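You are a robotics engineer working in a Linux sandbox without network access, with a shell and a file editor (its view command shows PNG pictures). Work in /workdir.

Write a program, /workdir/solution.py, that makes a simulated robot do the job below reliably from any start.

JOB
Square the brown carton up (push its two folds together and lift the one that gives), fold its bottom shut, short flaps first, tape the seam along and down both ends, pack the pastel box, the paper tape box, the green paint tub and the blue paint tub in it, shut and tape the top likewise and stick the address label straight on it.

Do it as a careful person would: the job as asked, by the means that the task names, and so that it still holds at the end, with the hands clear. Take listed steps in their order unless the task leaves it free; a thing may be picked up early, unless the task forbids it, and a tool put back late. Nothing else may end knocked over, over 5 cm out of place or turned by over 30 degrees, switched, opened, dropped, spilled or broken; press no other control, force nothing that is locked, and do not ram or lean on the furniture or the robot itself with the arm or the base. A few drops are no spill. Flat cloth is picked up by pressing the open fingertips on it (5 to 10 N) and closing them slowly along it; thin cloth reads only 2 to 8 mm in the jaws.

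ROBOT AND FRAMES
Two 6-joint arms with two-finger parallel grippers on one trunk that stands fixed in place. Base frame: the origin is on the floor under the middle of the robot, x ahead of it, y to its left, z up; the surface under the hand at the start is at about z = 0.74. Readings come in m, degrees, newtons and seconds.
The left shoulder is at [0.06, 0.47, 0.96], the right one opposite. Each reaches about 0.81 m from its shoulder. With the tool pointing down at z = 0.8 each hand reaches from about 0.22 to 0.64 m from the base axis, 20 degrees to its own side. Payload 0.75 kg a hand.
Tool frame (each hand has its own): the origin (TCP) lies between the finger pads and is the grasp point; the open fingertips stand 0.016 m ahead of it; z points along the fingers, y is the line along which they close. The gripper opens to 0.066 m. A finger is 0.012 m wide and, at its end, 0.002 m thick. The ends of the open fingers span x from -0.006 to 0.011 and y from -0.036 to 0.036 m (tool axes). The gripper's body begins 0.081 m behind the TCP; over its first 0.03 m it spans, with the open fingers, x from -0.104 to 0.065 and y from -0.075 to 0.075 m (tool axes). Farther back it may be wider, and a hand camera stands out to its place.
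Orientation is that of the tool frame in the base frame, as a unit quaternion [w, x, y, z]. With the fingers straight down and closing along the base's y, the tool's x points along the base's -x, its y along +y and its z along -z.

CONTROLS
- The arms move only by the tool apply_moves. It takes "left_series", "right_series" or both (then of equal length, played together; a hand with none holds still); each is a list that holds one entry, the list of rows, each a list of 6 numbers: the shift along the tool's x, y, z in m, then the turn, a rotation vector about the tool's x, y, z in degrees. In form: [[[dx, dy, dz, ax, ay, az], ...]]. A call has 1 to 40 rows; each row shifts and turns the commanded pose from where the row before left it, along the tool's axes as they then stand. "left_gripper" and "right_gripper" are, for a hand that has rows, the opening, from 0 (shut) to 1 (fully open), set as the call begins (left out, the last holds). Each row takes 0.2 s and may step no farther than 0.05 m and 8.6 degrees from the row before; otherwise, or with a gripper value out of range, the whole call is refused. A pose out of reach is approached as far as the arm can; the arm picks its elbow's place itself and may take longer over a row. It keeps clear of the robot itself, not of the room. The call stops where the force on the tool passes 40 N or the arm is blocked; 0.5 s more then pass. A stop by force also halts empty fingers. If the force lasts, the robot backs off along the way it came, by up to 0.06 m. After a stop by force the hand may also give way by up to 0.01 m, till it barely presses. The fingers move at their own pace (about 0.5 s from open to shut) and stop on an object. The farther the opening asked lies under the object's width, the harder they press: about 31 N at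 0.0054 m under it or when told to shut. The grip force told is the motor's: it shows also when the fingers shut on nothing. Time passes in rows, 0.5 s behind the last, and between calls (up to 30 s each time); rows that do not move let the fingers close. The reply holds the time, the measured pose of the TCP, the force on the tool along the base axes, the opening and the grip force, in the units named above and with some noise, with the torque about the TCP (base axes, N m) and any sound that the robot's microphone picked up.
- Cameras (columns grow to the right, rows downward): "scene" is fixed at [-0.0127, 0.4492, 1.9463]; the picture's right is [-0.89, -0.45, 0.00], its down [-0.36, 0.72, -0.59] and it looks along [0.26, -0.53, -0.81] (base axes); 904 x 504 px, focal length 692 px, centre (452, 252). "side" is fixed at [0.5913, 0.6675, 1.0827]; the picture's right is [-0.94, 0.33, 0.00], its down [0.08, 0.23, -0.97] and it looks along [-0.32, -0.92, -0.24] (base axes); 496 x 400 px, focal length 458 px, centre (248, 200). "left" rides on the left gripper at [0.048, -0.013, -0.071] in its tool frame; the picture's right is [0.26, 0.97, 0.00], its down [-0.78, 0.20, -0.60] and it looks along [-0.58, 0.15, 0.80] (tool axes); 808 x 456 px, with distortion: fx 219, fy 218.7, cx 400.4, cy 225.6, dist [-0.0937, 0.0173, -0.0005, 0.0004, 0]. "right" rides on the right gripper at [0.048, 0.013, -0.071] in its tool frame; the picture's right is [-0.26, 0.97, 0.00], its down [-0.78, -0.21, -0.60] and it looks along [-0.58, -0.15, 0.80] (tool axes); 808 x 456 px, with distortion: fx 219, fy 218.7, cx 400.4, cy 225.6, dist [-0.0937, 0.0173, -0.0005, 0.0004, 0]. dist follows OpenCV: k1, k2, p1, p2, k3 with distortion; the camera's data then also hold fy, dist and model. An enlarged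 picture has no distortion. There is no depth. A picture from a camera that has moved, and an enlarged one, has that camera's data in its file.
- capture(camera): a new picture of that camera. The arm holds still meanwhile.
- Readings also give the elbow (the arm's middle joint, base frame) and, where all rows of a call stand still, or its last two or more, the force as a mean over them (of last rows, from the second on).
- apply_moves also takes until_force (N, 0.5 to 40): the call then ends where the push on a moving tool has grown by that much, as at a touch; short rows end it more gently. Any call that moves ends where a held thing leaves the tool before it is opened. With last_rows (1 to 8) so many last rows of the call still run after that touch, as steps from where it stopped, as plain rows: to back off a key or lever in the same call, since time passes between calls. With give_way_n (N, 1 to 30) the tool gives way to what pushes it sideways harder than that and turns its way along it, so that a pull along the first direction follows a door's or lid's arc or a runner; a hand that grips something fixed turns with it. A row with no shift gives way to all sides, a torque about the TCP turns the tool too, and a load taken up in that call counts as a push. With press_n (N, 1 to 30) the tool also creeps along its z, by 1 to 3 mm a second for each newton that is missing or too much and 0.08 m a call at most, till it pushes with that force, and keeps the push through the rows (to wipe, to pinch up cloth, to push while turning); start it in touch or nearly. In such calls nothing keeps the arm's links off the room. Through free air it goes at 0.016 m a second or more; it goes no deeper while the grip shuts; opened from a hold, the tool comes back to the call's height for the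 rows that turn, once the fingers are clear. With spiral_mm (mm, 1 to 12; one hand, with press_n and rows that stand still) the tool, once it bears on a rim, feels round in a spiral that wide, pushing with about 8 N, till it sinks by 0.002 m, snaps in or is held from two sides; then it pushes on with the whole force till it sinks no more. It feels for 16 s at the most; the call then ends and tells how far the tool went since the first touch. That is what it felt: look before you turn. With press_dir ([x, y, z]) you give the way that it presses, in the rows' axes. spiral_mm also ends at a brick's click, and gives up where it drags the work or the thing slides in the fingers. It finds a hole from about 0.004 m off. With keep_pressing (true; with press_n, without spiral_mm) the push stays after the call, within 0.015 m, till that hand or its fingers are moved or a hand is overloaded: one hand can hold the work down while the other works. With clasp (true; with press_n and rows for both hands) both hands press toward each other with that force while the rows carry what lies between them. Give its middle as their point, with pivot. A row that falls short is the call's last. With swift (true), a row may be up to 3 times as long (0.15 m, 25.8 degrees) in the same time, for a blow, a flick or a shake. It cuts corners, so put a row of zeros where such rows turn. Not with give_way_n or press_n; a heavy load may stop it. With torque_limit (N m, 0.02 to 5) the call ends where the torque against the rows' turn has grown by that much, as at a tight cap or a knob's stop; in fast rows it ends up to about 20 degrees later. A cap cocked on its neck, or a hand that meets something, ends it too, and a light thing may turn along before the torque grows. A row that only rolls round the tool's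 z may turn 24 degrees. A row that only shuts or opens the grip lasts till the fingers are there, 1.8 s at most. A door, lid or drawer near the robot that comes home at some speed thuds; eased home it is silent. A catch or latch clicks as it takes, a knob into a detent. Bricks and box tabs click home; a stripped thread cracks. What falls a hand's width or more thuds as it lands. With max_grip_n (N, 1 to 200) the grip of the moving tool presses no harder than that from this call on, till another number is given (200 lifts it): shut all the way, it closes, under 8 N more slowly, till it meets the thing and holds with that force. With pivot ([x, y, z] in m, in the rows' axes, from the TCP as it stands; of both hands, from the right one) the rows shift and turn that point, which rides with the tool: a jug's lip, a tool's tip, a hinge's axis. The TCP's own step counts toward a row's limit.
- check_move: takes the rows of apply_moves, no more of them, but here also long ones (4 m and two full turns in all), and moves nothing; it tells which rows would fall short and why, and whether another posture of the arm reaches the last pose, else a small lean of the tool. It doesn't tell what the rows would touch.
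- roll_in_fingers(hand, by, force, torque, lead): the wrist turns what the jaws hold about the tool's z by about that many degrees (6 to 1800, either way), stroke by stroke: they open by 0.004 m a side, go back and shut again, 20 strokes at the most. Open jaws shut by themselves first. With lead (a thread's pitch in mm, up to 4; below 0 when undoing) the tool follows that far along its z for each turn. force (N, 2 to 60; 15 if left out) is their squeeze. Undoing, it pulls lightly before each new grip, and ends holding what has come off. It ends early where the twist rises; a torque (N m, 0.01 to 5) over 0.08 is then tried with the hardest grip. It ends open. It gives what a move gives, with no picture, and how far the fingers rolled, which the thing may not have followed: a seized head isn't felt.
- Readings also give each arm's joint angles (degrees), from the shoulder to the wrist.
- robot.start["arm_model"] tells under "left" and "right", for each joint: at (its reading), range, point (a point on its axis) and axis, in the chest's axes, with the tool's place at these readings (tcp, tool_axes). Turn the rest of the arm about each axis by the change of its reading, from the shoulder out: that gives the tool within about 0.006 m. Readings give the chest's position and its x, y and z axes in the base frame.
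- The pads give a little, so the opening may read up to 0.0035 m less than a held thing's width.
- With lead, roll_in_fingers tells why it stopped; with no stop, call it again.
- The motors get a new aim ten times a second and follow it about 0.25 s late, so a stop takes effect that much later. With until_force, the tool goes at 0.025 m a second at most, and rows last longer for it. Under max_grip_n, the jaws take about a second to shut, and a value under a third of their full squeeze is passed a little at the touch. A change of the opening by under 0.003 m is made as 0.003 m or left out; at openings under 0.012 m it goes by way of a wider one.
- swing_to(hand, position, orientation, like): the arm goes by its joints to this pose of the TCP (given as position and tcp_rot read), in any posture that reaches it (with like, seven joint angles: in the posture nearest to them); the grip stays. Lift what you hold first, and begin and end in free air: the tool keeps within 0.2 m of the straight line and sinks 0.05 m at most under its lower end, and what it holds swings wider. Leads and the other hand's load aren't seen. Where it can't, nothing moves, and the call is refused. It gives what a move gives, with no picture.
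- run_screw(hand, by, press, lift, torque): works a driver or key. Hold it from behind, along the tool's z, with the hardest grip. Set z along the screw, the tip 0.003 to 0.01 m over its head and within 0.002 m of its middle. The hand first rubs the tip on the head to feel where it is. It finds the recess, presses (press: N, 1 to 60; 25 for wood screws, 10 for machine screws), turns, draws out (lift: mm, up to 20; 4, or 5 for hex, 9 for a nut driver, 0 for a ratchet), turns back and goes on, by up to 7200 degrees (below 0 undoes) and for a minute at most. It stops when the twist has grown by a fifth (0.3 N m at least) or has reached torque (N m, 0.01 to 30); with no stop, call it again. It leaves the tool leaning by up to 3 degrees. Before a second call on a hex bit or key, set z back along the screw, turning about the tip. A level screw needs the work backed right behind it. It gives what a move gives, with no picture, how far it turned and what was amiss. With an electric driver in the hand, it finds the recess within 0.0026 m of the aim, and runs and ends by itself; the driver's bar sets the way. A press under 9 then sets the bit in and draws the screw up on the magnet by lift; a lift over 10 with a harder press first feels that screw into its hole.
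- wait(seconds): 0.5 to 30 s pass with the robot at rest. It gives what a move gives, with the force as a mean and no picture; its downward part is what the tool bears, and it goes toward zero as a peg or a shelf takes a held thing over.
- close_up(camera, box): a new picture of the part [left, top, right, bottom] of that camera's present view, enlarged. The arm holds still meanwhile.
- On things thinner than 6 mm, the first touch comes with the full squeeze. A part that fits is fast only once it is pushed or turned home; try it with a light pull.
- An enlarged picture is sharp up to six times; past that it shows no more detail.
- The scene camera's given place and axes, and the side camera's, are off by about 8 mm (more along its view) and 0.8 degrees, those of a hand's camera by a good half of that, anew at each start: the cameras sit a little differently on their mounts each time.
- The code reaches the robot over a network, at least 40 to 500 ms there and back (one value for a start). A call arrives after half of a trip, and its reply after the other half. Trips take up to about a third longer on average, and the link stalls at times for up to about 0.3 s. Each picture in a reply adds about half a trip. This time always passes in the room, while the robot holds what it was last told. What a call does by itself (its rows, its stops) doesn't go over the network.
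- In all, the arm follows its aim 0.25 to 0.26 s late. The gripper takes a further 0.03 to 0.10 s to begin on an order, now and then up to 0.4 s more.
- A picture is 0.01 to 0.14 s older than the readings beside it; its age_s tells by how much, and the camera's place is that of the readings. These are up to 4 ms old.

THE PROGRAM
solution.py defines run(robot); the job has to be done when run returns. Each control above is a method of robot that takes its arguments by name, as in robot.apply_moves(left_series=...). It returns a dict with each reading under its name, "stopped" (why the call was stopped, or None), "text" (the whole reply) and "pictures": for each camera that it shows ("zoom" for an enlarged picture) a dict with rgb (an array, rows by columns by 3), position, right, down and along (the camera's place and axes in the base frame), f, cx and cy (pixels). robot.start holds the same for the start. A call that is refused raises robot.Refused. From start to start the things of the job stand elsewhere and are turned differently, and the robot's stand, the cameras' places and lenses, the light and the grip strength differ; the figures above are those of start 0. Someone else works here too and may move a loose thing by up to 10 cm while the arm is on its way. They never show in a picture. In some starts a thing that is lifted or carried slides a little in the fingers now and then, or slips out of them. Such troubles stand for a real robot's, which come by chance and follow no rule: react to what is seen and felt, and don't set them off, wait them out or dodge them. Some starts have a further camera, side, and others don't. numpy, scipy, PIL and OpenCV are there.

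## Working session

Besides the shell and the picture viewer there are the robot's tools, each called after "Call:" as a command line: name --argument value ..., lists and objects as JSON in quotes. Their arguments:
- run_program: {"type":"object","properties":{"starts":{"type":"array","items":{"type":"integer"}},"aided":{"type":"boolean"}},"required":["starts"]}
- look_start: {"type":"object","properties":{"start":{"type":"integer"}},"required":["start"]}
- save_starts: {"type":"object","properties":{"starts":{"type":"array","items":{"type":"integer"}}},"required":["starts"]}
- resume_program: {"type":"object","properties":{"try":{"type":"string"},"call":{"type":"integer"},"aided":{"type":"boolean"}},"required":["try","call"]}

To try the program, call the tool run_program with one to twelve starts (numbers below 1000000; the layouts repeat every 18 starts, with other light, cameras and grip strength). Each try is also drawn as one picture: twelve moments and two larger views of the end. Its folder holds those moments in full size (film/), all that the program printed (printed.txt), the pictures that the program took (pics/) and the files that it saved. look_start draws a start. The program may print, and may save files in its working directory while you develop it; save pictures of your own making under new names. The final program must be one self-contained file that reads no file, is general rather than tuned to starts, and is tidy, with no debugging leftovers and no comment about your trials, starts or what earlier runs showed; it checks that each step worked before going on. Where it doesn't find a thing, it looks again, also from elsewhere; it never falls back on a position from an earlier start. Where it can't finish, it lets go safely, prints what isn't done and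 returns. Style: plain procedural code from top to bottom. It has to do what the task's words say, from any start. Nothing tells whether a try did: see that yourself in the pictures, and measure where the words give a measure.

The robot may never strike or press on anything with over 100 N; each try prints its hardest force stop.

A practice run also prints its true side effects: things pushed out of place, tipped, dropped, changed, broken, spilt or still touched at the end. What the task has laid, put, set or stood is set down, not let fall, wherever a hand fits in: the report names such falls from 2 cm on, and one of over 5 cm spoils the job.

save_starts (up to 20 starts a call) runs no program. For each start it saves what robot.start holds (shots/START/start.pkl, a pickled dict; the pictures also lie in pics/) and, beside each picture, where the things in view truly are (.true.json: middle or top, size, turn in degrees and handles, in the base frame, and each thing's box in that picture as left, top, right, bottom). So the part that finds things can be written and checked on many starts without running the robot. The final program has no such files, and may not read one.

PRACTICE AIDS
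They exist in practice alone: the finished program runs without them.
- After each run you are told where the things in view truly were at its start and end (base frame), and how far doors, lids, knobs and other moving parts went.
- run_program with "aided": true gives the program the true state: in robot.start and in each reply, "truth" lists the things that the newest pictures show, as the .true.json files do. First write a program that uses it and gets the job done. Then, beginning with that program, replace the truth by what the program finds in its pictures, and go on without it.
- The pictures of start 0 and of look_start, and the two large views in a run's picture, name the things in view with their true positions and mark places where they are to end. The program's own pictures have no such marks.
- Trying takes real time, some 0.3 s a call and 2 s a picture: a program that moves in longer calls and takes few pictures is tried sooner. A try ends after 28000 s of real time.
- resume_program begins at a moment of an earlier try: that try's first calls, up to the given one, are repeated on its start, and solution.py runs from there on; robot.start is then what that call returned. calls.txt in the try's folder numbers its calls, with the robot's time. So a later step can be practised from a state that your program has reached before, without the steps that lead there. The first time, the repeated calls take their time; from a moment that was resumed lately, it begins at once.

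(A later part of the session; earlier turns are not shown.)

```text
truly, at the start (base frame, m): brown carton middle [0.293, -0.127, 0.742], turned -77.0 degrees; pastel box middle [0.24, 0.058, 0.75], turned -165.0 degrees; brown carton inside top [0.249, -0.137, 0.813], turned -77.0 degrees; paper tape box middle [0.33, 0.217, 0.755], turned 84.0 degrees; green paint tub middle [0.213, 0.155, 0.76], turned 11.0 degrees; blue paint tub middle [0.399, 0.085, 0.76], turned 95.0 degrees; address label middle [0.492, 0.073, 0.815], turned -83.0 degrees; brown carton left wall middle [0.286, -0.098, 0.748], turned to 2.0 degrees (shut 90.0, open 0.0); brown carton left bottom flap middle [0.206, -0.116, 0.748], turned to 0.0 degrees (shut 90.0, open 0.0); brown carton left top flap middle [0.366, -0.079, 0.748], turned to 0.0 degrees (shut 90.0, open 0.0); brown carton front bottom flap middle [0.209, -0.146, 0.742], turned to 0.0 degrees (shut 90.0, open 0.0); label feeder middle [0.53, 0.078, 0.777], turned -83.0 degrees; brown carton front top flap middle [0.377, -0.108, 0.742], turned to 0.0 degrees (shut 90.0, open 0.0); brown carton back wall middle [0.324, -0.263, 0.751], turned to 178.0 degrees (shut 90.0, open 0.0); green brush pen cap middle [0.217, 0.34, 0.768], turned -90.0 degrees; pillar knob middle [0.422, 0.35, 0.765], turned -90.0 degrees
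truly, at the end (base frame, m): brown carton middle [0.293, -0.127, 0.742], turned -77.0 degrees; pastel box middle [0.24, 0.058, 0.75], turned -165.0 degrees; brown carton inside top [0.249, -0.137, 0.813], turned -77.0 degrees; paper tape box middle [0.33, 0.217, 0.755], turned 84.0 degrees; green paint tub middle [0.214, 0.153, 0.76], turned 11.0 degrees; blue paint tub middle [0.399, 0.085, 0.76], turned 95.0 degrees; address label middle [0.492, 0.073, 0.815], turned -83.0 degrees; green brush pen cap middle [0.217, 0.34, 0.768], turned -90.0 degrees; orange brush pen cap middle [0.217, 0.38, 0.768], turned -90.0 degrees; pink brush pen cap middle [0.217, 0.42, 0.768], turned -90.0 degrees; pillar knob middle [0.422, 0.35, 0.765], turned -90.0 degrees; pen deck middle [0.307, 0.46, 0.756], turned -90.0 degrees; blue brush pen cap middle [0.217, 0.46, 0.768], turned -90.0 degrees; blue tape gun middle [0.374, -0.47, 0.769], turned 23.0 degrees; brown carton back bottom flap middle [0.24, -0.283, 0.751], turned to 0.0 degrees (shut 90.0, open 0.0); brown carton back wall middle [0.324, -0.263, 0.751], turned to 178.0 degrees (shut 90.0, open 0.0)
truly, parts that move: brown carton left wall turns from 90 (shut) to 0 (open) degrees: 2 at the start, 2 to 2 on the way, 2 at the end; brown carton left bottom flap turns from 90 (shut) to 0 (open) degrees: 0 at the start, 0 to 0 on the way, 0 at the end; brown carton left top flap turns from 90 (shut) to 0 (open) degrees: 0 at the start, 0 to 0 on the way, 0 at the end; brown carton front bottom flap turns from 90 (shut) to 0 (open) degrees: 0 at the start, 0 to 0 on the way, 0 at the end; brown carton front top flap turns from 90 (shut) to 0 (open) degrees: 0 at the start, 0 to 0 on the way, 0 at the end; brown carton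 back wall turns from 90 (shut) to 0 (open) degrees: 178 at the start, 178 to 178 on the way, 178 at the end; brown carton back bottom flap turns from 90 (shut) to 0 (open) degrees: 0 at the start, 0 to 0 on the way, 0 at the end; brown carton back top flap turns from 90 (shut) to 0 (open) degrees: 0 at the start, 0 to 0 on the way, 0 at the end
Stopped, as the left arm has no way to [ 0.02  -0.077  0.89 ]. Not done: set the goods aside; square the carton up; stand it bottom up; fold the bottom shut; tape the bottom; turn the carton over; open its top wide; pack the goods; fold the top shut; tape the top; stick the label on.

start 38: the program ran to its end; ended at 1644 s after 622 calls; force stops 0; side effects: kit label is still touched; picture: runs/092_start38/film.png
truly, at the start (base frame, m): brown carton middle [0.47, -0.119, 0.742], turned -89.0 degrees; pastel box middle [0.483, 0.031, 0.75], turned -7.0 degrees; brown carton inside top [0.425, -0.12, 0.813], turned -89.0 degrees; paper tape box middle [0.33, 0.202, 0.755], turned -151.0 degrees; green paint tub middle [0.322, 0.088, 0.76], turned -79.0 degrees; blue paint tub middle [0.501, 0.202, 0.76], turned 74.0 degrees; address label middle [0.595, 0.096, 0.815], turned -61.0 degrees; green brush pen cap middle [0.317, 0.34, 0.768], turned -90.0 degrees; brown carton left bottom flap middle [0.387, -0.09, 0.748], turned to 0.0 degrees (shut 90.0, open 0.0); brown carton front bottom flap middle [0.383, -0.12, 0.742], turned to 0.0 degrees (shut 90.0, open 0.0); orange brush pen cap middle [0.317, 0.38, 0.768], turned -90.0 degrees; brown carton left wall middle [0.469, -0.089, 0.748], turned to 2.0 degrees (shut 90.0, open 0.0); brown carton back bottom flap middle [0.385, -0.26, 0.751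], turned to 0.0 degrees (shut 90.0, open 0.0); label feeder middle [0.628, 0.114, 0.777], turned -61.0 degrees; pink brush pen cap middle [0.317, 0.42, 0.768], turned -90.0 degrees; pillar knob middle [0.522, 0.35, 0.765], turned -90.0 degrees
truly, at the end (base frame, m): brown carton middle [0.314, -0.202, 0.792], turned 152.0 degrees; pastel box middle [0.405, -0.153, 0.757], turned -118.0 degrees; brown carton inside top [0.348, -0.138, 0.748], turned 152.0 degrees; paper tape box middle [0.352, -0.124, 0.759], turned 62.0 degrees; green paint tub middle [0.362, -0.102, 0.794], turned -141.0 degrees; blue paint tub middle [0.339, -0.142, 0.794], turned -12.0 degrees; address label middle [0.297, 0.329, 1.0], turned -38.0 degrees; green brush pen cap middle [0.317, 0.34, 0.768], turned -90.0 degrees; orange brush pen cap middle [0.317, 0.38, 0.768], turned -90.0 degrees; brown carton front top flap middle [0.331, -0.17, 0.843], turned to 90.5 degrees (shut 90.0, open 0.0); pink brush pen cap middle [0.317, 0.42, 0.768], turned -90.0 degrees; blue brush pen cap middle [0.317, 0.46, 0.768], turned -90.0 degrees; brown carton left top flap middle [0.403, -0.169, 0.834], turned to 98.6 degrees (shut 90.0, open 0.0); red brush pen cap middle [0.317, 0.5, 0.768], turned -90.0 degrees; cap board middle [0.317, 0.46, 0.751], turned -90.0 degrees; pen deck middle [0.407, 0.46, 0.756], turned -90.0 degrees
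truly, parts that move: brown carton left bottom flap turns from 90 (shut) to 0 (open) degrees: 0 at the start, 0 to 159.6 on the way, 89.7 at the end; brown carton front bottom flap turns from 90 (shut) to 0 (open) degrees: 0 at the start, -0.2 to 90.5 on the way, 90 at the end; brown carton left wall turns from 90 (shut) to 0 (open) degrees: 2 at the start, 2 to 134.1 on the way, 87.3 at the end; brown carton back bottom flap turns from 90 (shut) to 0 (open) degrees: 0 at the start, 0 to 90.4 on the way, 90 at the end; brown carton back wall turns from 90 (shut) to 0 (open) degrees: 178 at the start, 45.9 to 178 on the way, 92.7 at the end; brown carton back top flap turns from 90 (shut) to 0 (open) degrees: 0 at the start, -80.3 to 90.4 on the way, 90.4 at the end; brown carton front top flap turns from 90 (shut) to 0 (open) degrees: 0 at the start, -81.2 to 90.6 on the way, 90.5 at the end; brown carton right bottom flap turns from 90 (shut) to 0 (open) degrees: -0 at the start, -0 to 159.9 on the way, 89.7 at the end
Stopped, as the label is not seen on the lid. Not done: stick the label on.

start 58: the program ran to its end; ended at 1477 s after 556 calls; force stops 0; side effects: none; picture: runs/092_start58/film.png
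truly, at the start (base frame, m): brown carton middle [0.387, -0.195, 0.742], turned -90.0 degrees; pastel box middle [0.363, 0.002, 0.75], turned 70.0 degrees; brown carton inside top [0.342, -0.195, 0.813], turned -90.0 degrees; paper tape box middle [0.394, 0.113, 0.755], turned -175.0 degrees; green paint tub middle [0.282, -0.015, 0.76], turned -80.0 degrees; blue paint tub middle [0.274, 0.162, 0.76], turned 40.0 degrees; address label middle [0.52, 0.045, 0.815], turned -90.0 degrees; brown carton back top flap middle [0.473, -0.335, 0.751], turned to 0.0 degrees (shut 90.0, open 0.0); brown carton back wall middle [0.387, -0.335, 0.751], turned to 178.0 degrees (shut 90.0, open 0.0); green brush pen cap middle [0.267, 0.24, 0.768], turned -90.0 degrees; brown carton back bottom flap middle [0.301, -0.335, 0.751], turned to 0.0 degrees (shut 90.0, open 0.0); blue tape gun middle [0.406, -0.571, 0.769], turned 10.0 degrees; brown carton front top flap middle [0.473, -0.195, 0.742], turned to 0.0 degrees (shut 90.0, open 0.0); label feeder middle [0.558, 0.045, 0.777], turned -90.0 degrees; brown carton left top flap middle [0.469, -0.165, 0.748], turned to 0.0 degrees (shut 90.0, open 0.0); pillar knob middle [0.472, 0.25, 0.765], turned -90.0 degrees
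truly, at the end (base frame, m): brown carton middle [0.313, -0.195, 0.792], turned 153.0 degrees; pastel box middle [0.404, -0.142, 0.757], turned 63.0 degrees; brown carton inside top [0.346, -0.132, 0.748], turned 153.0 degrees; paper tape box middle [0.35, -0.113, 0.759], turned 63.0 degrees; green paint tub middle [0.36, -0.09, 0.794], turned -132.0 degrees; blue paint tub middle [0.338, -0.135, 0.794], turned -22.0 degrees; address label middle [0.374, -0.102, 0.845], turned -118.0 degrees; blue brush pen cap middle [0.267, 0.36, 0.768], turned -90.0 degrees; red brush pen cap middle [0.267, 0.4, 0.768], turned -90.0 degrees; pink brush pen cap middle [0.267, 0.32, 0.768], turned -90.0 degrees; brown carton front top flap middle [0.329, -0.164, 0.843], turned to 90.5 degrees (shut 90.0, open 0.0); purple brush pen cap middle [0.267, 0.44, 0.768], turned -90.0 degrees; orange brush pen cap middle [0.267, 0.28, 0.768], turned -90.0 degrees; pen deck middle [0.357, 0.36, 0.756], turned -90.0 degrees; cap board middle [0.267, 0.36, 0.751], turned -90.0 degrees; green brush pen cap middle [0.267, 0.24, 0.768], turned -90.0 degrees
truly, parts that move: brown carton back top flap turns from 90 (shut) to 0 (open) degrees: 0 at the start, -80.9 to 90.6 on the way, 90.5 at the end; brown carton back wall turns from 90 (shut) to 0 (open) degrees: 178 at the start, 47.4 to 178 on the way, 92.7 at the end; brown carton back bottom flap turns from 90 (shut) to 0 (open) degrees: 0 at the start, 0 to 90.6 on the way, 90 at the end; brown carton front top flap turns from 90 (shut) to 0 (open) degrees: 0 at the start, -81.2 to 90.6 on the way, 90.5 at the end; brown carton left top flap turns from 90 (shut) to 0 (open) degrees: 0 at the start, 0 to 163.4 on the way, 99.4 at the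 end; brown carton left wall turns from 90 (shut) to 0 (open) degrees: 2 at the start, 2 to 132.6 on the way, 87.3 at the end; brown carton front bottom flap turns from 90 (shut) to 0 (open) degrees: 0 at the start, -0.3 to 90.6 on the way, 90 at the end; brown carton left bottom flap turns from 90 (shut) to 0 (open) degrees: 0 at the start, 0 to 162.4 on the way, 89.7 at the end

start 61: the program ran to its end; ended at 1662 s after 636 calls; force stops 1, the hardest at 40 N; side effects: none; picture: runs/092_start61/film.png
truly, at the start (base frame, m): brown carton middle [0.351, -0.136, 0.742], turned -67.0 degrees; pastel box middle [0.305, 0.077, 0.75], turned -4.0 degrees; brown carton inside top [0.311, -0.154, 0.813], turned -67.0 degrees; paper tape box middle [0.4, 0.196, 0.755], turned -26.0 degrees; green paint tub middle [0.51, -0.047, 0.76], turned -75.0 degrees; blue paint tub middle [0.429, 0.042, 0.76], turned 22.0 degrees; address label middle [0.535, 0.093, 0.815], turned -66.0 degrees; brown carton back wall middle [0.407, -0.264, 0.751], turned to 178.0 degrees (shut 90.0, open 0.0); brown carton back bottom flap middle [0.328, -0.299, 0.751], turned to 0.0 degrees (shut 90.0, open 0.0); brown carton back top flap middle [0.486, -0.23, 0.751], turned to 0.0 degrees (shut 90.0, open 0.0); green brush pen cap middle [0.267, 0.29, 0.768], turned -90.0 degrees; brown carton left top flap middle [0.415, -0.076, 0.748], turned to 0.0 degrees (shut 90.0, open 0.0); label feeder middle [0.57, 0.109, 0.777], turned -66.0 degrees; brown carton left wall middle [0.339, -0.108, 0.748], turned to 2.0 degrees (shut 90.0, open 0.0); brown carton front bottom flap middle [0.272, -0.171, 0.742], turned to 0.0 degrees (shut 90.0, open 0.0); brown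 carton front top flap middle [0.431, -0.102, 0.742], turned to 0.0 degrees (shut 90.0, open 0.0)
truly, at the end (base frame, m): brown carton middle [0.306, -0.198, 0.792], turned 151.0 degrees; pastel box middle [0.396, -0.147, 0.757], turned -117.0 degrees; brown carton inside top [0.341, -0.135, 0.748], turned 151.0 degrees; paper tape box middle [0.341, -0.118, 0.759], turned -119.0 degrees; green paint tub middle [0.352, -0.097, 0.794], turned -52.0 degrees; blue paint tub middle [0.329, -0.141, 0.794], turned -47.0 degrees; address label middle [0.37, -0.107, 0.845], turned -118.0 degrees; pink brush pen cap middle [0.267, 0.37, 0.768], turned -90.0 degrees; orange brush pen cap middle [0.267, 0.33, 0.768], turned -90.0 degrees; brown carton front top flap middle [0.324, -0.167, 0.843], turned to 90.5 degrees (shut 90.0, open 0.0); green brush pen cap middle [0.267, 0.29, 0.768], turned -90.0 degrees; pen deck middle [0.357, 0.41, 0.756], turned -90.0 degrees; brown carton left top flap middle [0.396, -0.167, 0.833], turned to 100.0 degrees (shut 90.0, open 0.0); cap board middle [0.267, 0.41, 0.751], turned -90.0 degrees; deck rest middle [0.357, 0.41, 0.746], turned -90.0 degrees; pillar knob middle [0.472, 0.36, 0.765], turned -90.0 degrees
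truly, parts that move: brown carton back wall turns from 90 (shut) to 0 (open) degrees: 178 at the start, 48.2 to 178 on the way, 92.8 at the end; brown carton back bottom flap turns from 90 (shut) to 0 (open) degrees: 0 at the start, 0 to 90.6 on the way, 90 at the end; brown carton back top flap turns from 90 (shut) to 0 (open) degrees: 0 at the start, -80.7 to 90.6 on the way, 90.6 at the end; brown carton left top flap turns from 90 (shut) to 0 (open) degrees: 0 at the start, 0 to 164.8 on the way, 100 at the end; brown carton left wall turns from 90 (shut) to 0 (open) degrees: 2 at the start, 2 to 131.8 on the way, 87.2 at the end; brown carton front bottom flap turns from 90 (shut) to 0 (open) degrees: 0 at the start, -0.4 to 90.6 on the way, 90 at the end; brown carton front top flap turns from 90 (shut) to 0 (open) degrees: 0 at the start, -79.4 to 90.6 on the way, 90.5 at the end; brown carton left bottom flap turns from 90 (shut) to 0 (open) degrees: 0 at the start, 0 to 163.2 on the way, 89.7 at the end

start 36: the program ran to its end; ended at 1718 s after 638 calls; force stops 1, the hardest at 41 N; side effects: none; picture: runs/092_start36/film.png
truly, at the start (base frame, m): brown carton middle [0.368, -0.282, 0.742], turned -90.0 degrees; pastel box middle [0.387, -0.045, 0.75], turned 12.0 degrees; brown carton inside top [0.324, -0.281, 0.813], turned -90.0 degrees; paper tape box middle [0.386, 0.098, 0.755], turned -176.0 degrees; green paint tub middle [0.268, -0.007, 0.76], turned -143.0 degrees; blue paint tub middle [0.279, 0.07, 0.76], turned 83.0 degrees; address label middle [0.504, 0.0, 0.815], turned -91.0 degrees; brown carton back top flap middle [0.454, -0.422, 0.751], turned to 0.0 degrees (shut 90.0, open 0.0); green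 brush pen cap middle [0.267, 0.19, 0.768], turned -90.0 degrees; brown carton back wall middle [0.368, -0.422, 0.751], turned to 178.0 degrees (shut 90.0, open 0.0); label feeder middle [0.542, -0.001, 0.777], turned -91.0 degrees; orange brush pen cap middle [0.267, 0.23, 0.768], turned -90.0 degrees; pillar knob middle [0.472, 0.2, 0.765], turned -90.0 degrees; blue tape gun middle [0.467, -0.6, 0.769], turned 19.0 degrees; brown carton back bottom flap middle [0.282, -0.421, 0.751], turned to 0.0 degrees (shut 90.0, open 0.0); brown carton front top flap middle [0.455, -0.282, 0.742], turned to 0.0 degrees (shut 90.0, open 0.0)
truly, at the end (base frame, m): brown carton middle [0.314, -0.188, 0.792], turned 152.0 degrees; pastel box middle [0.405, -0.138, 0.757], turned 61.0 degrees; brown carton inside top [0.348, -0.125, 0.748], turned 152.0 degrees; paper tape box middle [0.351, -0.107, 0.758], turned 62.0 degrees; green paint tub middle [0.36, -0.087, 0.794], turned 165.0 degrees; blue paint tub middle [0.339, -0.129, 0.794], turned 26.0 degrees; address label middle [0.373, -0.096, 0.845], turned -119.0 degrees; red brush pen cap middle [0.267, 0.35, 0.768], turned -90.0 degrees; blue brush pen cap middle [0.267, 0.31, 0.768], turned -90.0 degrees; brown carton front top flap middle [0.331, -0.156, 0.843], turned to 90.5 degrees (shut 90.0, open 0.0); pink brush pen cap middle [0.267, 0.27, 0.768], turned -90.0 degrees; pen deck middle [0.357, 0.31, 0.756], turned -90.0 degrees; cap board middle [0.267, 0.31, 0.751], turned -90.0 degrees; orange brush pen cap middle [0.267, 0.23, 0.768], turned -90.0 degrees; deck rest middle [0.357, 0.31, 0.746], turned -90.0 degrees; brown carton left top flap middle [0.403, -0.156, 0.833], turned to 100.2 degrees (shut 90.0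, open 0.0)
truly, parts that move: brown carton back top flap turns from 90 (shut) to 0 (open) degrees: 0 at the start, -80.5 to 90.5 on the way, 90.5 at the end; brown carton back wall turns from 90 (shut) to 0 (open) degrees: 178 at the start, 46.5 to 178 on the way, 92.7 at the end; brown carton back bottom flap turns from 90 (shut) to 0 (open) degrees: 0 at the start, 0 to 90.2 on the way, 90 at the end; brown carton front top flap turns from 90 (shut) to 0 (open) degrees: 0 at the start, -81 to 90.6 on the way, 90.5 at the end; brown carton left top flap turns from 90 (shut) to 0 (open) degrees: 0 at the start, -0.6 to 164.6 on the way, 100.2 at the end; brown carton left wall turns from 90 (shut) to 0 (open) degrees: 2 at the start, 2 to 133.5 on the way, 87.3 at the end; brown carton left bottom flap turns from 90 (shut) to 0 (open) degrees: 0 at the start, 0 to 163.1 on the way, 89.7 at the end; brown carton front bottom flap turns from 90 (shut) to 0 (open) degrees: 0 at the start, -0.3 to 90.6 on the way, 90 at the end

start 44: the program ran to its end; ended at 304 s after 145 calls; force stops 0; side effects: kit paint green is still touched; kit paint blue is still touched; kit pastels is still touched; kit tapes is still touched; picture: runs/092_start44/film.png
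truly, at the start (base frame, m): brown carton middle [0.277, -0.089, 0.742], turned -102.0 degrees; pastel box middle [0.359, 0.074, 0.75], turned -3.0 degrees; brown carton inside top [0.234, -0.08, 0.813], turned -102.0 degrees; paper tape box middle [0.348, 0.205, 0.755], turned -137.0 degrees; green paint tub middle [0.263, 0.09, 0.76], turned 59.0 degrees; blue paint tub middle [0.476, -0.002, 0.76], turned 94.0 degrees; address label middle [0.517, 0.156, 0.815], turned -127.0 degrees; brown carton left wall middle [0.283, -0.06, 0.748], turned to 2.0 degrees (shut 90.0, open 0.0); brown carton left top flap middle [0.364, -0.076, 0.748], turned to 0.0 degrees (shut 90.0, open 0.0); brown carton left bottom flap middle [0.203, -0.043, 0.748], turned to 0.0 degrees (shut 90.0, open 0.0); brown carton front top flap middle [0.362, -0.107, 0.742], turned to 0.0 degrees (shut 90.0, open 0.0); brown carton front bottom flap middle [0.193, -0.072, 0.742], turned to 0.0 degrees (shut 90.0, open 0.0); brown carton back wall middle [0.249, -0.226, 0.751], turned to 178.0 degrees (shut 90.0, open 0.0); brown carton back top flap middle [0.334, -0.244, 0.751], turned to 0.0 degrees (shut 90.0, open 0.0); brown carton back bottom flap middle [0.164, -0.209, 0.751], turned to 0.0 degrees (shut 90.0, open 0.0); green brush pen cap middle [0.217, 0.34, 0.768], turned -90.0 degrees
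truly, at the end (base frame, m): brown carton middle [0.277, -0.089, 0.742], turned -102.0 degrees; pastel box middle [0.023, 0.043, 0.843], turned -90.0 degrees; brown carton inside top [0.234, -0.08, 0.813], turned -102.0 degrees; paper tape box middle [0.103, 0.042, 0.848], turned 90.0 degrees; green paint tub middle [0.023, -0.068, 0.853], turned 32.0 degrees; blue paint tub middle [0.103, -0.069, 0.853], turned 52.0 degrees; address label middle [0.517, 0.156, 0.815], turned -127.0 degrees; orange brush pen cap middle [0.217, 0.38, 0.768], turned -90.0 degrees; green brush pen cap middle [0.217, 0.34, 0.768], turned -90.0 degrees; pink brush pen cap middle [0.217, 0.42, 0.768], turned -90.0 degrees; pillar knob middle [0.422, 0.35, 0.765], turned -90.0 degrees; blue brush pen cap middle [0.217, 0.46, 0.768], turned -90.0 degrees; pen deck middle [0.307, 0.46, 0.756], turned -90.0 degrees; pillar knob middle [0.422, 0.41, 0.765], turned -90.0 degrees; brown carton back top flap middle [0.334, -0.244, 0.751], turned to 0.0 degrees (shut 90.0, open 0.0); deck rest middle [0.307, 0.46, 0.746], turned -90.0 degrees
truly, parts that move: brown carton left wall turns from 90 (shut) to 0 (open) degrees: 2 at the start, 2 to 2 on the way, 2 at the end; brown carton left top flap turns from 90 (shut) to 0 (open) degrees: 0 at the start, 0 to 0 on the way, 0 at the end; brown carton left bottom flap turns from 90 (shut) to 0 (open) degrees: 0 at the start, 0 to 0 on the way, 0 at the end; brown carton front top flap turns from 90 (shut) to 0 (open) degrees: 0 at the start, 0 to 0 on the way, 0 at the end; brown carton front bottom flap turns from 90 (shut) to 0 (open) degrees: 0 at the start, 0 to 0 on the way, 0 at the end; brown carton back wall turns from 90 (shut) to 0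 (open) degrees: 178 at the start, 178 to 178 on the way, 178 at the end; brown carton back top flap turns from 90 (shut) to 0 (open) degrees: 0 at the start, 0 to 0 on the way, 0 at the end; brown carton back bottom flap turns from 90 (shut) to 0 (open) degrees: 0 at the start, 0 to 0 on the way, 0 at the end
Stopped, as the right arm is held up on its way to [ 0.265 -0.161  0.951]. Not done: square the carton up; stand it bottom up; fold the bottom shut; tape the bottom; turn the carton over; open its top wide; pack the goods; fold the top shut; tape the top; stick the label on.

start 39: the program ran to its end; ended at 1693 s after 606 calls; force stops 0; side effects: none; picture: runs/092_start39/film.png
truly, at the start (base frame, m): brown carton middle [0.339, -0.139, 0.742], turned -68.0 degrees; pastel box middle [0.381, 0.078, 0.75], turned -14.0 degrees; brown carton inside top [0.298, -0.156, 0.813], turned -68.0 degrees; paper tape box middle [0.41, 0.193, 0.755], turned -52.0 degrees; green paint tub middle [0.268, 0.078, 0.76], turned -71.0 degrees; blue paint tub middle [0.26, 0.147, 0.76], turned 3.0 degrees; address label middle [0.533, 0.21, 0.815], turned -113.0 degrees; brown carton left wall middle [0.328, -0.111, 0.748], turned to 2.0 degrees (shut 90.0, open 0.0); brown carton left bottom flap middle [0.252, -0.142, 0.748], turned to 0.0 degrees (shut 90.0, open 0.0); brown carton left top flap middle [0.404, -0.079, 0.748], turned to 0.0 degrees (shut 90.0, open 0.0); brown carton front bottom flap middle [0.259, -0.171, 0.742], turned to 0.0 degrees (shut 90.0, open 0.0); brown carton front top flap middle [0.419, -0.106, 0.742], turned to 0.0 degrees (shut 90.0, open 0.0); brown carton back wall middle [0.392, -0.268, 0.751], turned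 to 178.0 degrees (shut 90.0, open 0.0); brown carton back bottom flap middle [0.313, -0.301, 0.751], turned to 0.0 degrees (shut 90.0, open 0.0); brown carton back top flap middle [0.472, -0.235, 0.751], turned to 0.0 degrees (shut 90.0, open 0.0); green brush pen cap middle [0.267, 0.34, 0.768], turned -90.0 degrees
truly, at the end (base frame, m): brown carton middle [0.315, -0.195, 0.792], turned 152.0 degrees; pastel box middle [0.409, -0.142, 0.757], turned -115.0 degrees; brown carton inside top [0.349, -0.131, 0.748], turned 152.0 degrees; paper tape box middle [0.352, -0.112, 0.759], turned -117.0 degrees; green paint tub middle [0.364, -0.091, 0.794], turned -126.0 degrees; blue paint tub middle [0.342, -0.134, 0.794], turned -56.0 degrees; address label middle [0.374, -0.103, 0.845], turned -118.0 degrees; green brush pen cap middle [0.267, 0.34, 0.768], turned -90.0 degrees; orange brush pen cap middle [0.267, 0.38, 0.768], turned -90.0 degrees; brown carton front top flap middle [0.332, -0.163, 0.843], turned to 90.4 degrees (shut 90.0, open 0.0); pink brush pen cap middle [0.267, 0.42, 0.768], turned -90.0 degrees; blue brush pen cap middle [0.267, 0.46, 0.768], turned -90.0 degrees; brown carton left top flap middle [0.404, -0.162, 0.834], turned to 98.0 degrees (shut 90.0, open 0.0); pen deck middle [0.357, 0.46, 0.756], turned -90.0 degrees; red brush pen cap middle [0.267, 0.5, 0.768], turned -90.0 degrees; cap board middle [0.267, 0.46, 0.751], turned -90.0 degrees
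truly, parts that move: brown carton left wall turns from 90 (shut) to 0 (open) degrees: 2 at the start, 2 to 132.9 on the way, 87.3 at the end; brown carton left bottom flap turns from 90 (shut) to 0 (open) degrees: 0 at the start, 0 to 164.4 on the way, 89.7 at the end; brown carton left top flap turns from 90 (shut) to 0 (open) degrees: 0 at the start, 0 to 162.5 on the way, 98 at the end; brown carton front bottom flap turns from 90 (shut) to 0 (open) degrees: 0 at the start, -0.3 to 90.6 on the way, 90 at the end; brown carton front top flap turns from 90 (shut) to 0 (open) degrees: 0 at the start, -80.7 to 90.5 on the way, 90.4 at the end; brown carton back wall turns from 90 (shut) to 0 (open) degrees: 178 at the start, 47.1 to 178 on the way, 92.7 at the end; brown carton back bottom flap turns from 90 (shut) to 0 (open) degrees: 0 at the start, 0 to 90.6 on the way, 90 at the end; brown carton back top flap turns from 90 (shut) to 0 (open) degrees: 0 at the start, -80.2 to 90.5 on the way, 90.4 at the end

start 48: the program ran to its end; ended at 1709 s after 627 calls; force stops 0; side effects: none; picture: runs/092_start48/film.png
truly, at the start (base frame, m): brown carton middle [0.365, -0.162, 0.742], turned -110.0 degrees; pastel box middle [0.366, 0.089, 0.75], turned -71.0 degrees; brown carton inside top [0.323, -0.146, 0.813], turned -110.0 degrees; paper tape box middle [0.226, 0.086, 0.755], turned 70.0 degrees; green paint tub middle [0.321, 0.185, 0.76], turned 151.0 degrees; blue paint tub middle [0.215, -0.038, 0.76], turned 165.0 degrees; address label middle [0.525, 0.083, 0.815], turned -97.0 degrees; brown carton back top flap middle [0.398, -0.323, 0.751], turned to 0.0 degrees (shut 90.0, open 0.0); brown carton front top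 flap middle [0.446, -0.191, 0.742], turned to 0.0 degrees (shut 90.0, open 0.0); brown carton back wall middle [0.317, -0.293, 0.751], turned to 178.0 degrees (shut 90.0, open 0.0); brown carton left top flap middle [0.453, -0.162, 0.748], turned to 0.0 degrees (shut 90.0, open 0.0); leaflet middle [0.682, -0.358, 0.873], turned -92.0 degrees; blue tape gun middle [0.391, -0.483, 0.769], turned -11.0 degrees; brown carton left wall middle [0.376, -0.133, 0.748], turned to 2.0 degrees (shut 90.0, open 0.0); brown carton back bottom flap middle [0.236, -0.263, 0.751], turned to 0.0 degrees (shut 90.0, open 0.0); label feeder middle [0.562, 0.079, 0.777], turned -97.0 degrees
truly, at the end (base frame, m): brown carton middle [0.301, -0.192, 0.792], turned 151.0 degrees; pastel box middle [0.397, -0.14, 0.757], turned -120.0 degrees; brown carton inside top [0.335, -0.129, 0.748], turned 151.0 degrees; paper tape box middle [0.341, -0.108, 0.759], turned 61.0 degrees; green paint tub middle [0.352, -0.087, 0.794], turned 79.0 degrees; blue paint tub middle [0.329, -0.131, 0.794], turned -143.0 degrees; address label middle [0.362, -0.105, 0.845], turned -119.0 degrees; brown carton front top flap middle [0.318, -0.161, 0.843], turned to 90.6 degrees (shut 90.0, open 0.0); orange brush pen cap middle [0.217, 0.33, 0.768], turned -90.0 degrees; pen deck middle [0.307, 0.41, 0.756], turned -90.0 degrees; green brush pen cap middle [0.217, 0.29, 0.768], turned -90.0 degrees; deck rest middle [0.307, 0.41, 0.746], turned -90.0 degrees; brown carton left top flap middle [0.391, -0.161, 0.831], turned to 103.0 degrees (shut 90.0, open 0.0); cap board middle [0.217, 0.41, 0.751], turned -90.0 degrees; pillar knob middle [0.422, 0.3, 0.765], turned -90.0 degrees; blue tape gun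 middle [0.383, -0.501, 0.769], turned 2.0 degrees
truly, parts that move: brown carton back top flap turns from 90 (shut) to 0 (open) degrees: 0 at the start, -80.3 to 90.6 on the way, 90.5 at the end; brown carton front top flap turns from 90 (shut) to 0 (open) degrees: 0 at the start, -81.2 to 90.7 on the way, 90.6 at the end; brown carton back wall turns from 90 (shut) to 0 (open) degrees: 178 at the start, 46.5 to 178 on the way, 92.7 at the end; brown carton left top flap turns from 90 (shut) to 0 (open) degrees: 0 at the start, 0 to 169.2 on the way, 103 at the end; brown carton left wall turns from 90 (shut) to 0 (open) degrees: 2 at the start, 2 to 133.5 on the way, 87.3 at the end; brown carton back bottom flap turns from 90 (shut) to 0 (open) degrees: 0 at the start, 0 to 90.6 on the way, 90 at the end; brown carton front bottom flap turns from 90 (shut) to 0 (open) degrees: 0 at the start, 0 to 90.6 on the way, 90 at the end; brown carton left bottom flap turns from 90 (shut) to 0 (open) degrees: 0 at the start, 0 to 162.7 on the way, 89.7 at the end

start 70: the program ran to its end; ended at 1544 s after 603 calls; force stops 0; side effects: none; picture: runs/092_start70/film.png
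truly, at the start (base frame, m): brown carton middle [0.381, -0.217, 0.742], turned -75.0 degrees; pastel box middle [0.415, 0.026, 0.75], turned 39.0 degrees; brown carton inside top [0.338, -0.229, 0.813], turned -75.0 degrees; paper tape box middle [0.288, 0.038, 0.755], turned 42.0 degrees; green paint tub middle [0.214, -0.095, 0.76], turned 97.0 degrees; blue paint tub middle [0.41, 0.217, 0.76], turned 170.0 degrees; address label middle [0.515, 0.079, 0.815], turned -84.0 degrees; brown carton left wall middle [0.373, -0.188, 0.748], turned to 2.0 degrees (shut 90.0, open 0.0); brown carton left bottom flap middle [0.293, -0.21, 0.748], turned to 0.0 degrees (shut 90.0, open 0.0); brown carton front bottom flap middle [0.298, -0.24, 0.742], turned to 0.0 degrees (shut 90.0, open 0.0); brown carton left top flap middle [0.452, -0.167, 0.748], turned to 0.0 degrees (shut 90.0, open 0.0); brown carton front top flap middle [0.464, -0.195, 0.742], turned to 0.0 degrees (shut 90.0, open 0.0); brown carton back wall middle [0.418, -0.352, 0.751], turned to 178.0 degrees (shut 90.0, open 0.0); brown carton back bottom flap middle [0.334, -0.375, 0.751], turned to 0.0 degrees (shut 90.0, open 0.0); brown carton back top flap middle [0.501, -0.33, 0.751], turned to 0.0 degrees (shut 90.0, open 0.0); leaflet middle [0.691, -0.252, 0.873], turned -86.0 degrees
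truly, at the end (base frame, m): brown carton middle [0.313, -0.197, 0.792], turned 151.0 degrees; pastel box middle [0.401, -0.149, 0.757], turned 61.0 degrees; brown carton inside top [0.347, -0.134, 0.748], turned 151.0 degrees; paper tape box middle [0.347, -0.121, 0.758], turned 61.0 degrees; green paint tub middle [0.36, -0.099, 0.794], turned 165.0 degrees; blue paint tub middle [0.335, -0.141, 0.794], turned 87.0 degrees; address label middle [0.38, -0.114, 0.845], turned -117.0 degrees; brown carton front top flap middle [0.33, -0.166, 0.843], turned to 90.4 degrees (shut 90.0, open 0.0); pink brush pen cap middle [0.217, 0.37, 0.768], turned -90.0 degrees; orange brush pen cap middle [0.217, 0.33, 0.768], turned -90.0 degrees; pen deck middle [0.307, 0.41, 0.756], turned -90.0 degrees; green brush pen cap middle [0.217, 0.29, 0.768], turned -90.0 degrees; brown carton left top flap middle [0.402, -0.166, 0.834], turned to 97.7 degrees (shut 90.0, open 0.0); deck rest middle [0.307, 0.41, 0.746], turned -90.0 degrees; cap board middle [0.217, 0.41, 0.751], turned -90.0 degrees; pillar middle [0.482, 0.3, 0.78], turned -90.0 degrees
truly, parts that move: brown carton left wall turns from 90 (shut) to 0 (open) degrees: 2 at the start, 2 to 135 on the way, 87.2 at the end; brown carton left bottom flap turns from 90 (shut) to 0 (open) degrees: 0 at the start, 0 to 165 on the way, 89.7 at the end; brown carton front bottom flap turns from 90 (shut) to 0 (open) degrees: 0 at the start, 0 to 90.6 on the way, 90 at the end; brown carton left top flap turns from 90 (shut) to 0 (open) degrees: 0 at the start, 0 to 162.2 on the way, 97.7 at the end; brown carton front top flap turns from 90 (shut) to 0 (open) degrees: 0 at the start, -78.9 to 90.5 on the way, 90.4 at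 the end; brown carton back wall turns from 90 (shut) to 0 (open) degrees: 178 at the start, 45 to 178 on the way, 92.8 at the end; brown carton back bottom flap turns from 90 (shut) to 0 (open) degrees: 0 at the start, 0 to 90.6 on the way, 90 at the end; brown carton back top flap turns from 90 (shut) to 0 (open) degrees: 0 at the start, -79.9 to 90.6 on the way, 90.5 at the end
```

```bash
cd /workdir && ls && wc -l src/*.py && python3 dev/sum.py 092 | sed 's/Not done.*//' | grep -v "label end\|END call" | sed 's/\[[0-9]*@[0-9]*\] *//g; s/~[0-9]* *//g; s/>> apply_moves stopped in //; s/the force on the tool passed its limit.*/F40/' | tr '\n' ' ' | sed 's/#####/\n/g' | cut -c1-900
```

```text
dev
pics
runs
shots
solution.py
src
start0
  312 src/a_motion.py
  334 src/b_vision.py
  263 src/c_goods.py
  130 src/d_square.py
  213 src/e_carton.py
  175 src/f_tape.py
  128 src/g_pack.py
   42 src/h_run.py
 1597 total

 092_start36     172 row 3 (left hand): F40  short(l99 r98 l0 r0) tape[1,11,1] short(l90 r95 l100 r98) tape[1,11,2]  
 092_start38 !104 find [left, pastel box, 0] False !116 find [left, pastel box, 1] False short(l96 r93 l0 r1) tape[1,10,2] short(l90 r90 l99 r100) tape[2,11,3]     Stopped, as the label is not seen on the lid.  
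 092_start39 !78 grasp [left, blue paint tub, 0] False short(l100 r100 l0 r0) tape[1,12,2] short(l90 r97 l98 r95) tape[1,11,3]  
 092_start44     132 row 2 (right hand): the arm was blocked (upper arm on something outside); the commanded p      136 row 3 (right hand): the arm was blocked (upper arm on something outside); the commanded p      140 row 3 (right hand): the arm was blocked (upper arm on something outside); the commanded p      Stopped, as the right arm is held up on its way to [ 0.265 -0.161 0.951].  
 092_start48 short(l99 r99 l0 r0) tape[1,11,1] short(l90 r97 l103 r98) tape[1,11,2]  
 092_start55     Stopped, as the left arm has no way to [ 0.02 -0.077 0.89 ].  
 092_start57     170 row 5 (left hand): F40      172 >> swing_to stopped (right hand): F40  short(l104 r100 l-1 r0) tape[2,11,1] short(l90 r98 l103 r98) tape[1,0,0]     Stopped, as the left arm cannot reach [ 0.398 -0.086 0.943].  
 092_start58 short(l99 r100 l0 r0) tape[1,11,2] short(l90 r97 l100 r98) tape[2,11,3]  
 092_start61 !55 grasp [right, green paint tub, 0] False     186 row 3 (left hand): F40  short(l99 r100 l0 r0) tape[1,11,2] short(l90 r97 l100 r100) tape[2,10,3]  
 092_start69 !67 grasp [left, green paint tub, 0] False short(l100 r97 l0 r0) tape[1,11,1] short(l90 r94 l99 r103) tape[1,11,3]  
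 092_start70 short(l100 r100 l0 r0) tape[1,11,1] short(l90 r97 l98 r98) tape[2,11,2]  
 092_start87 !127 grasp [left, pastel box, 0] False short(l100 r102 l0 r0) tape[1,12,2] short(l90 r99 l97 r98) tape[2,6,3]  
```

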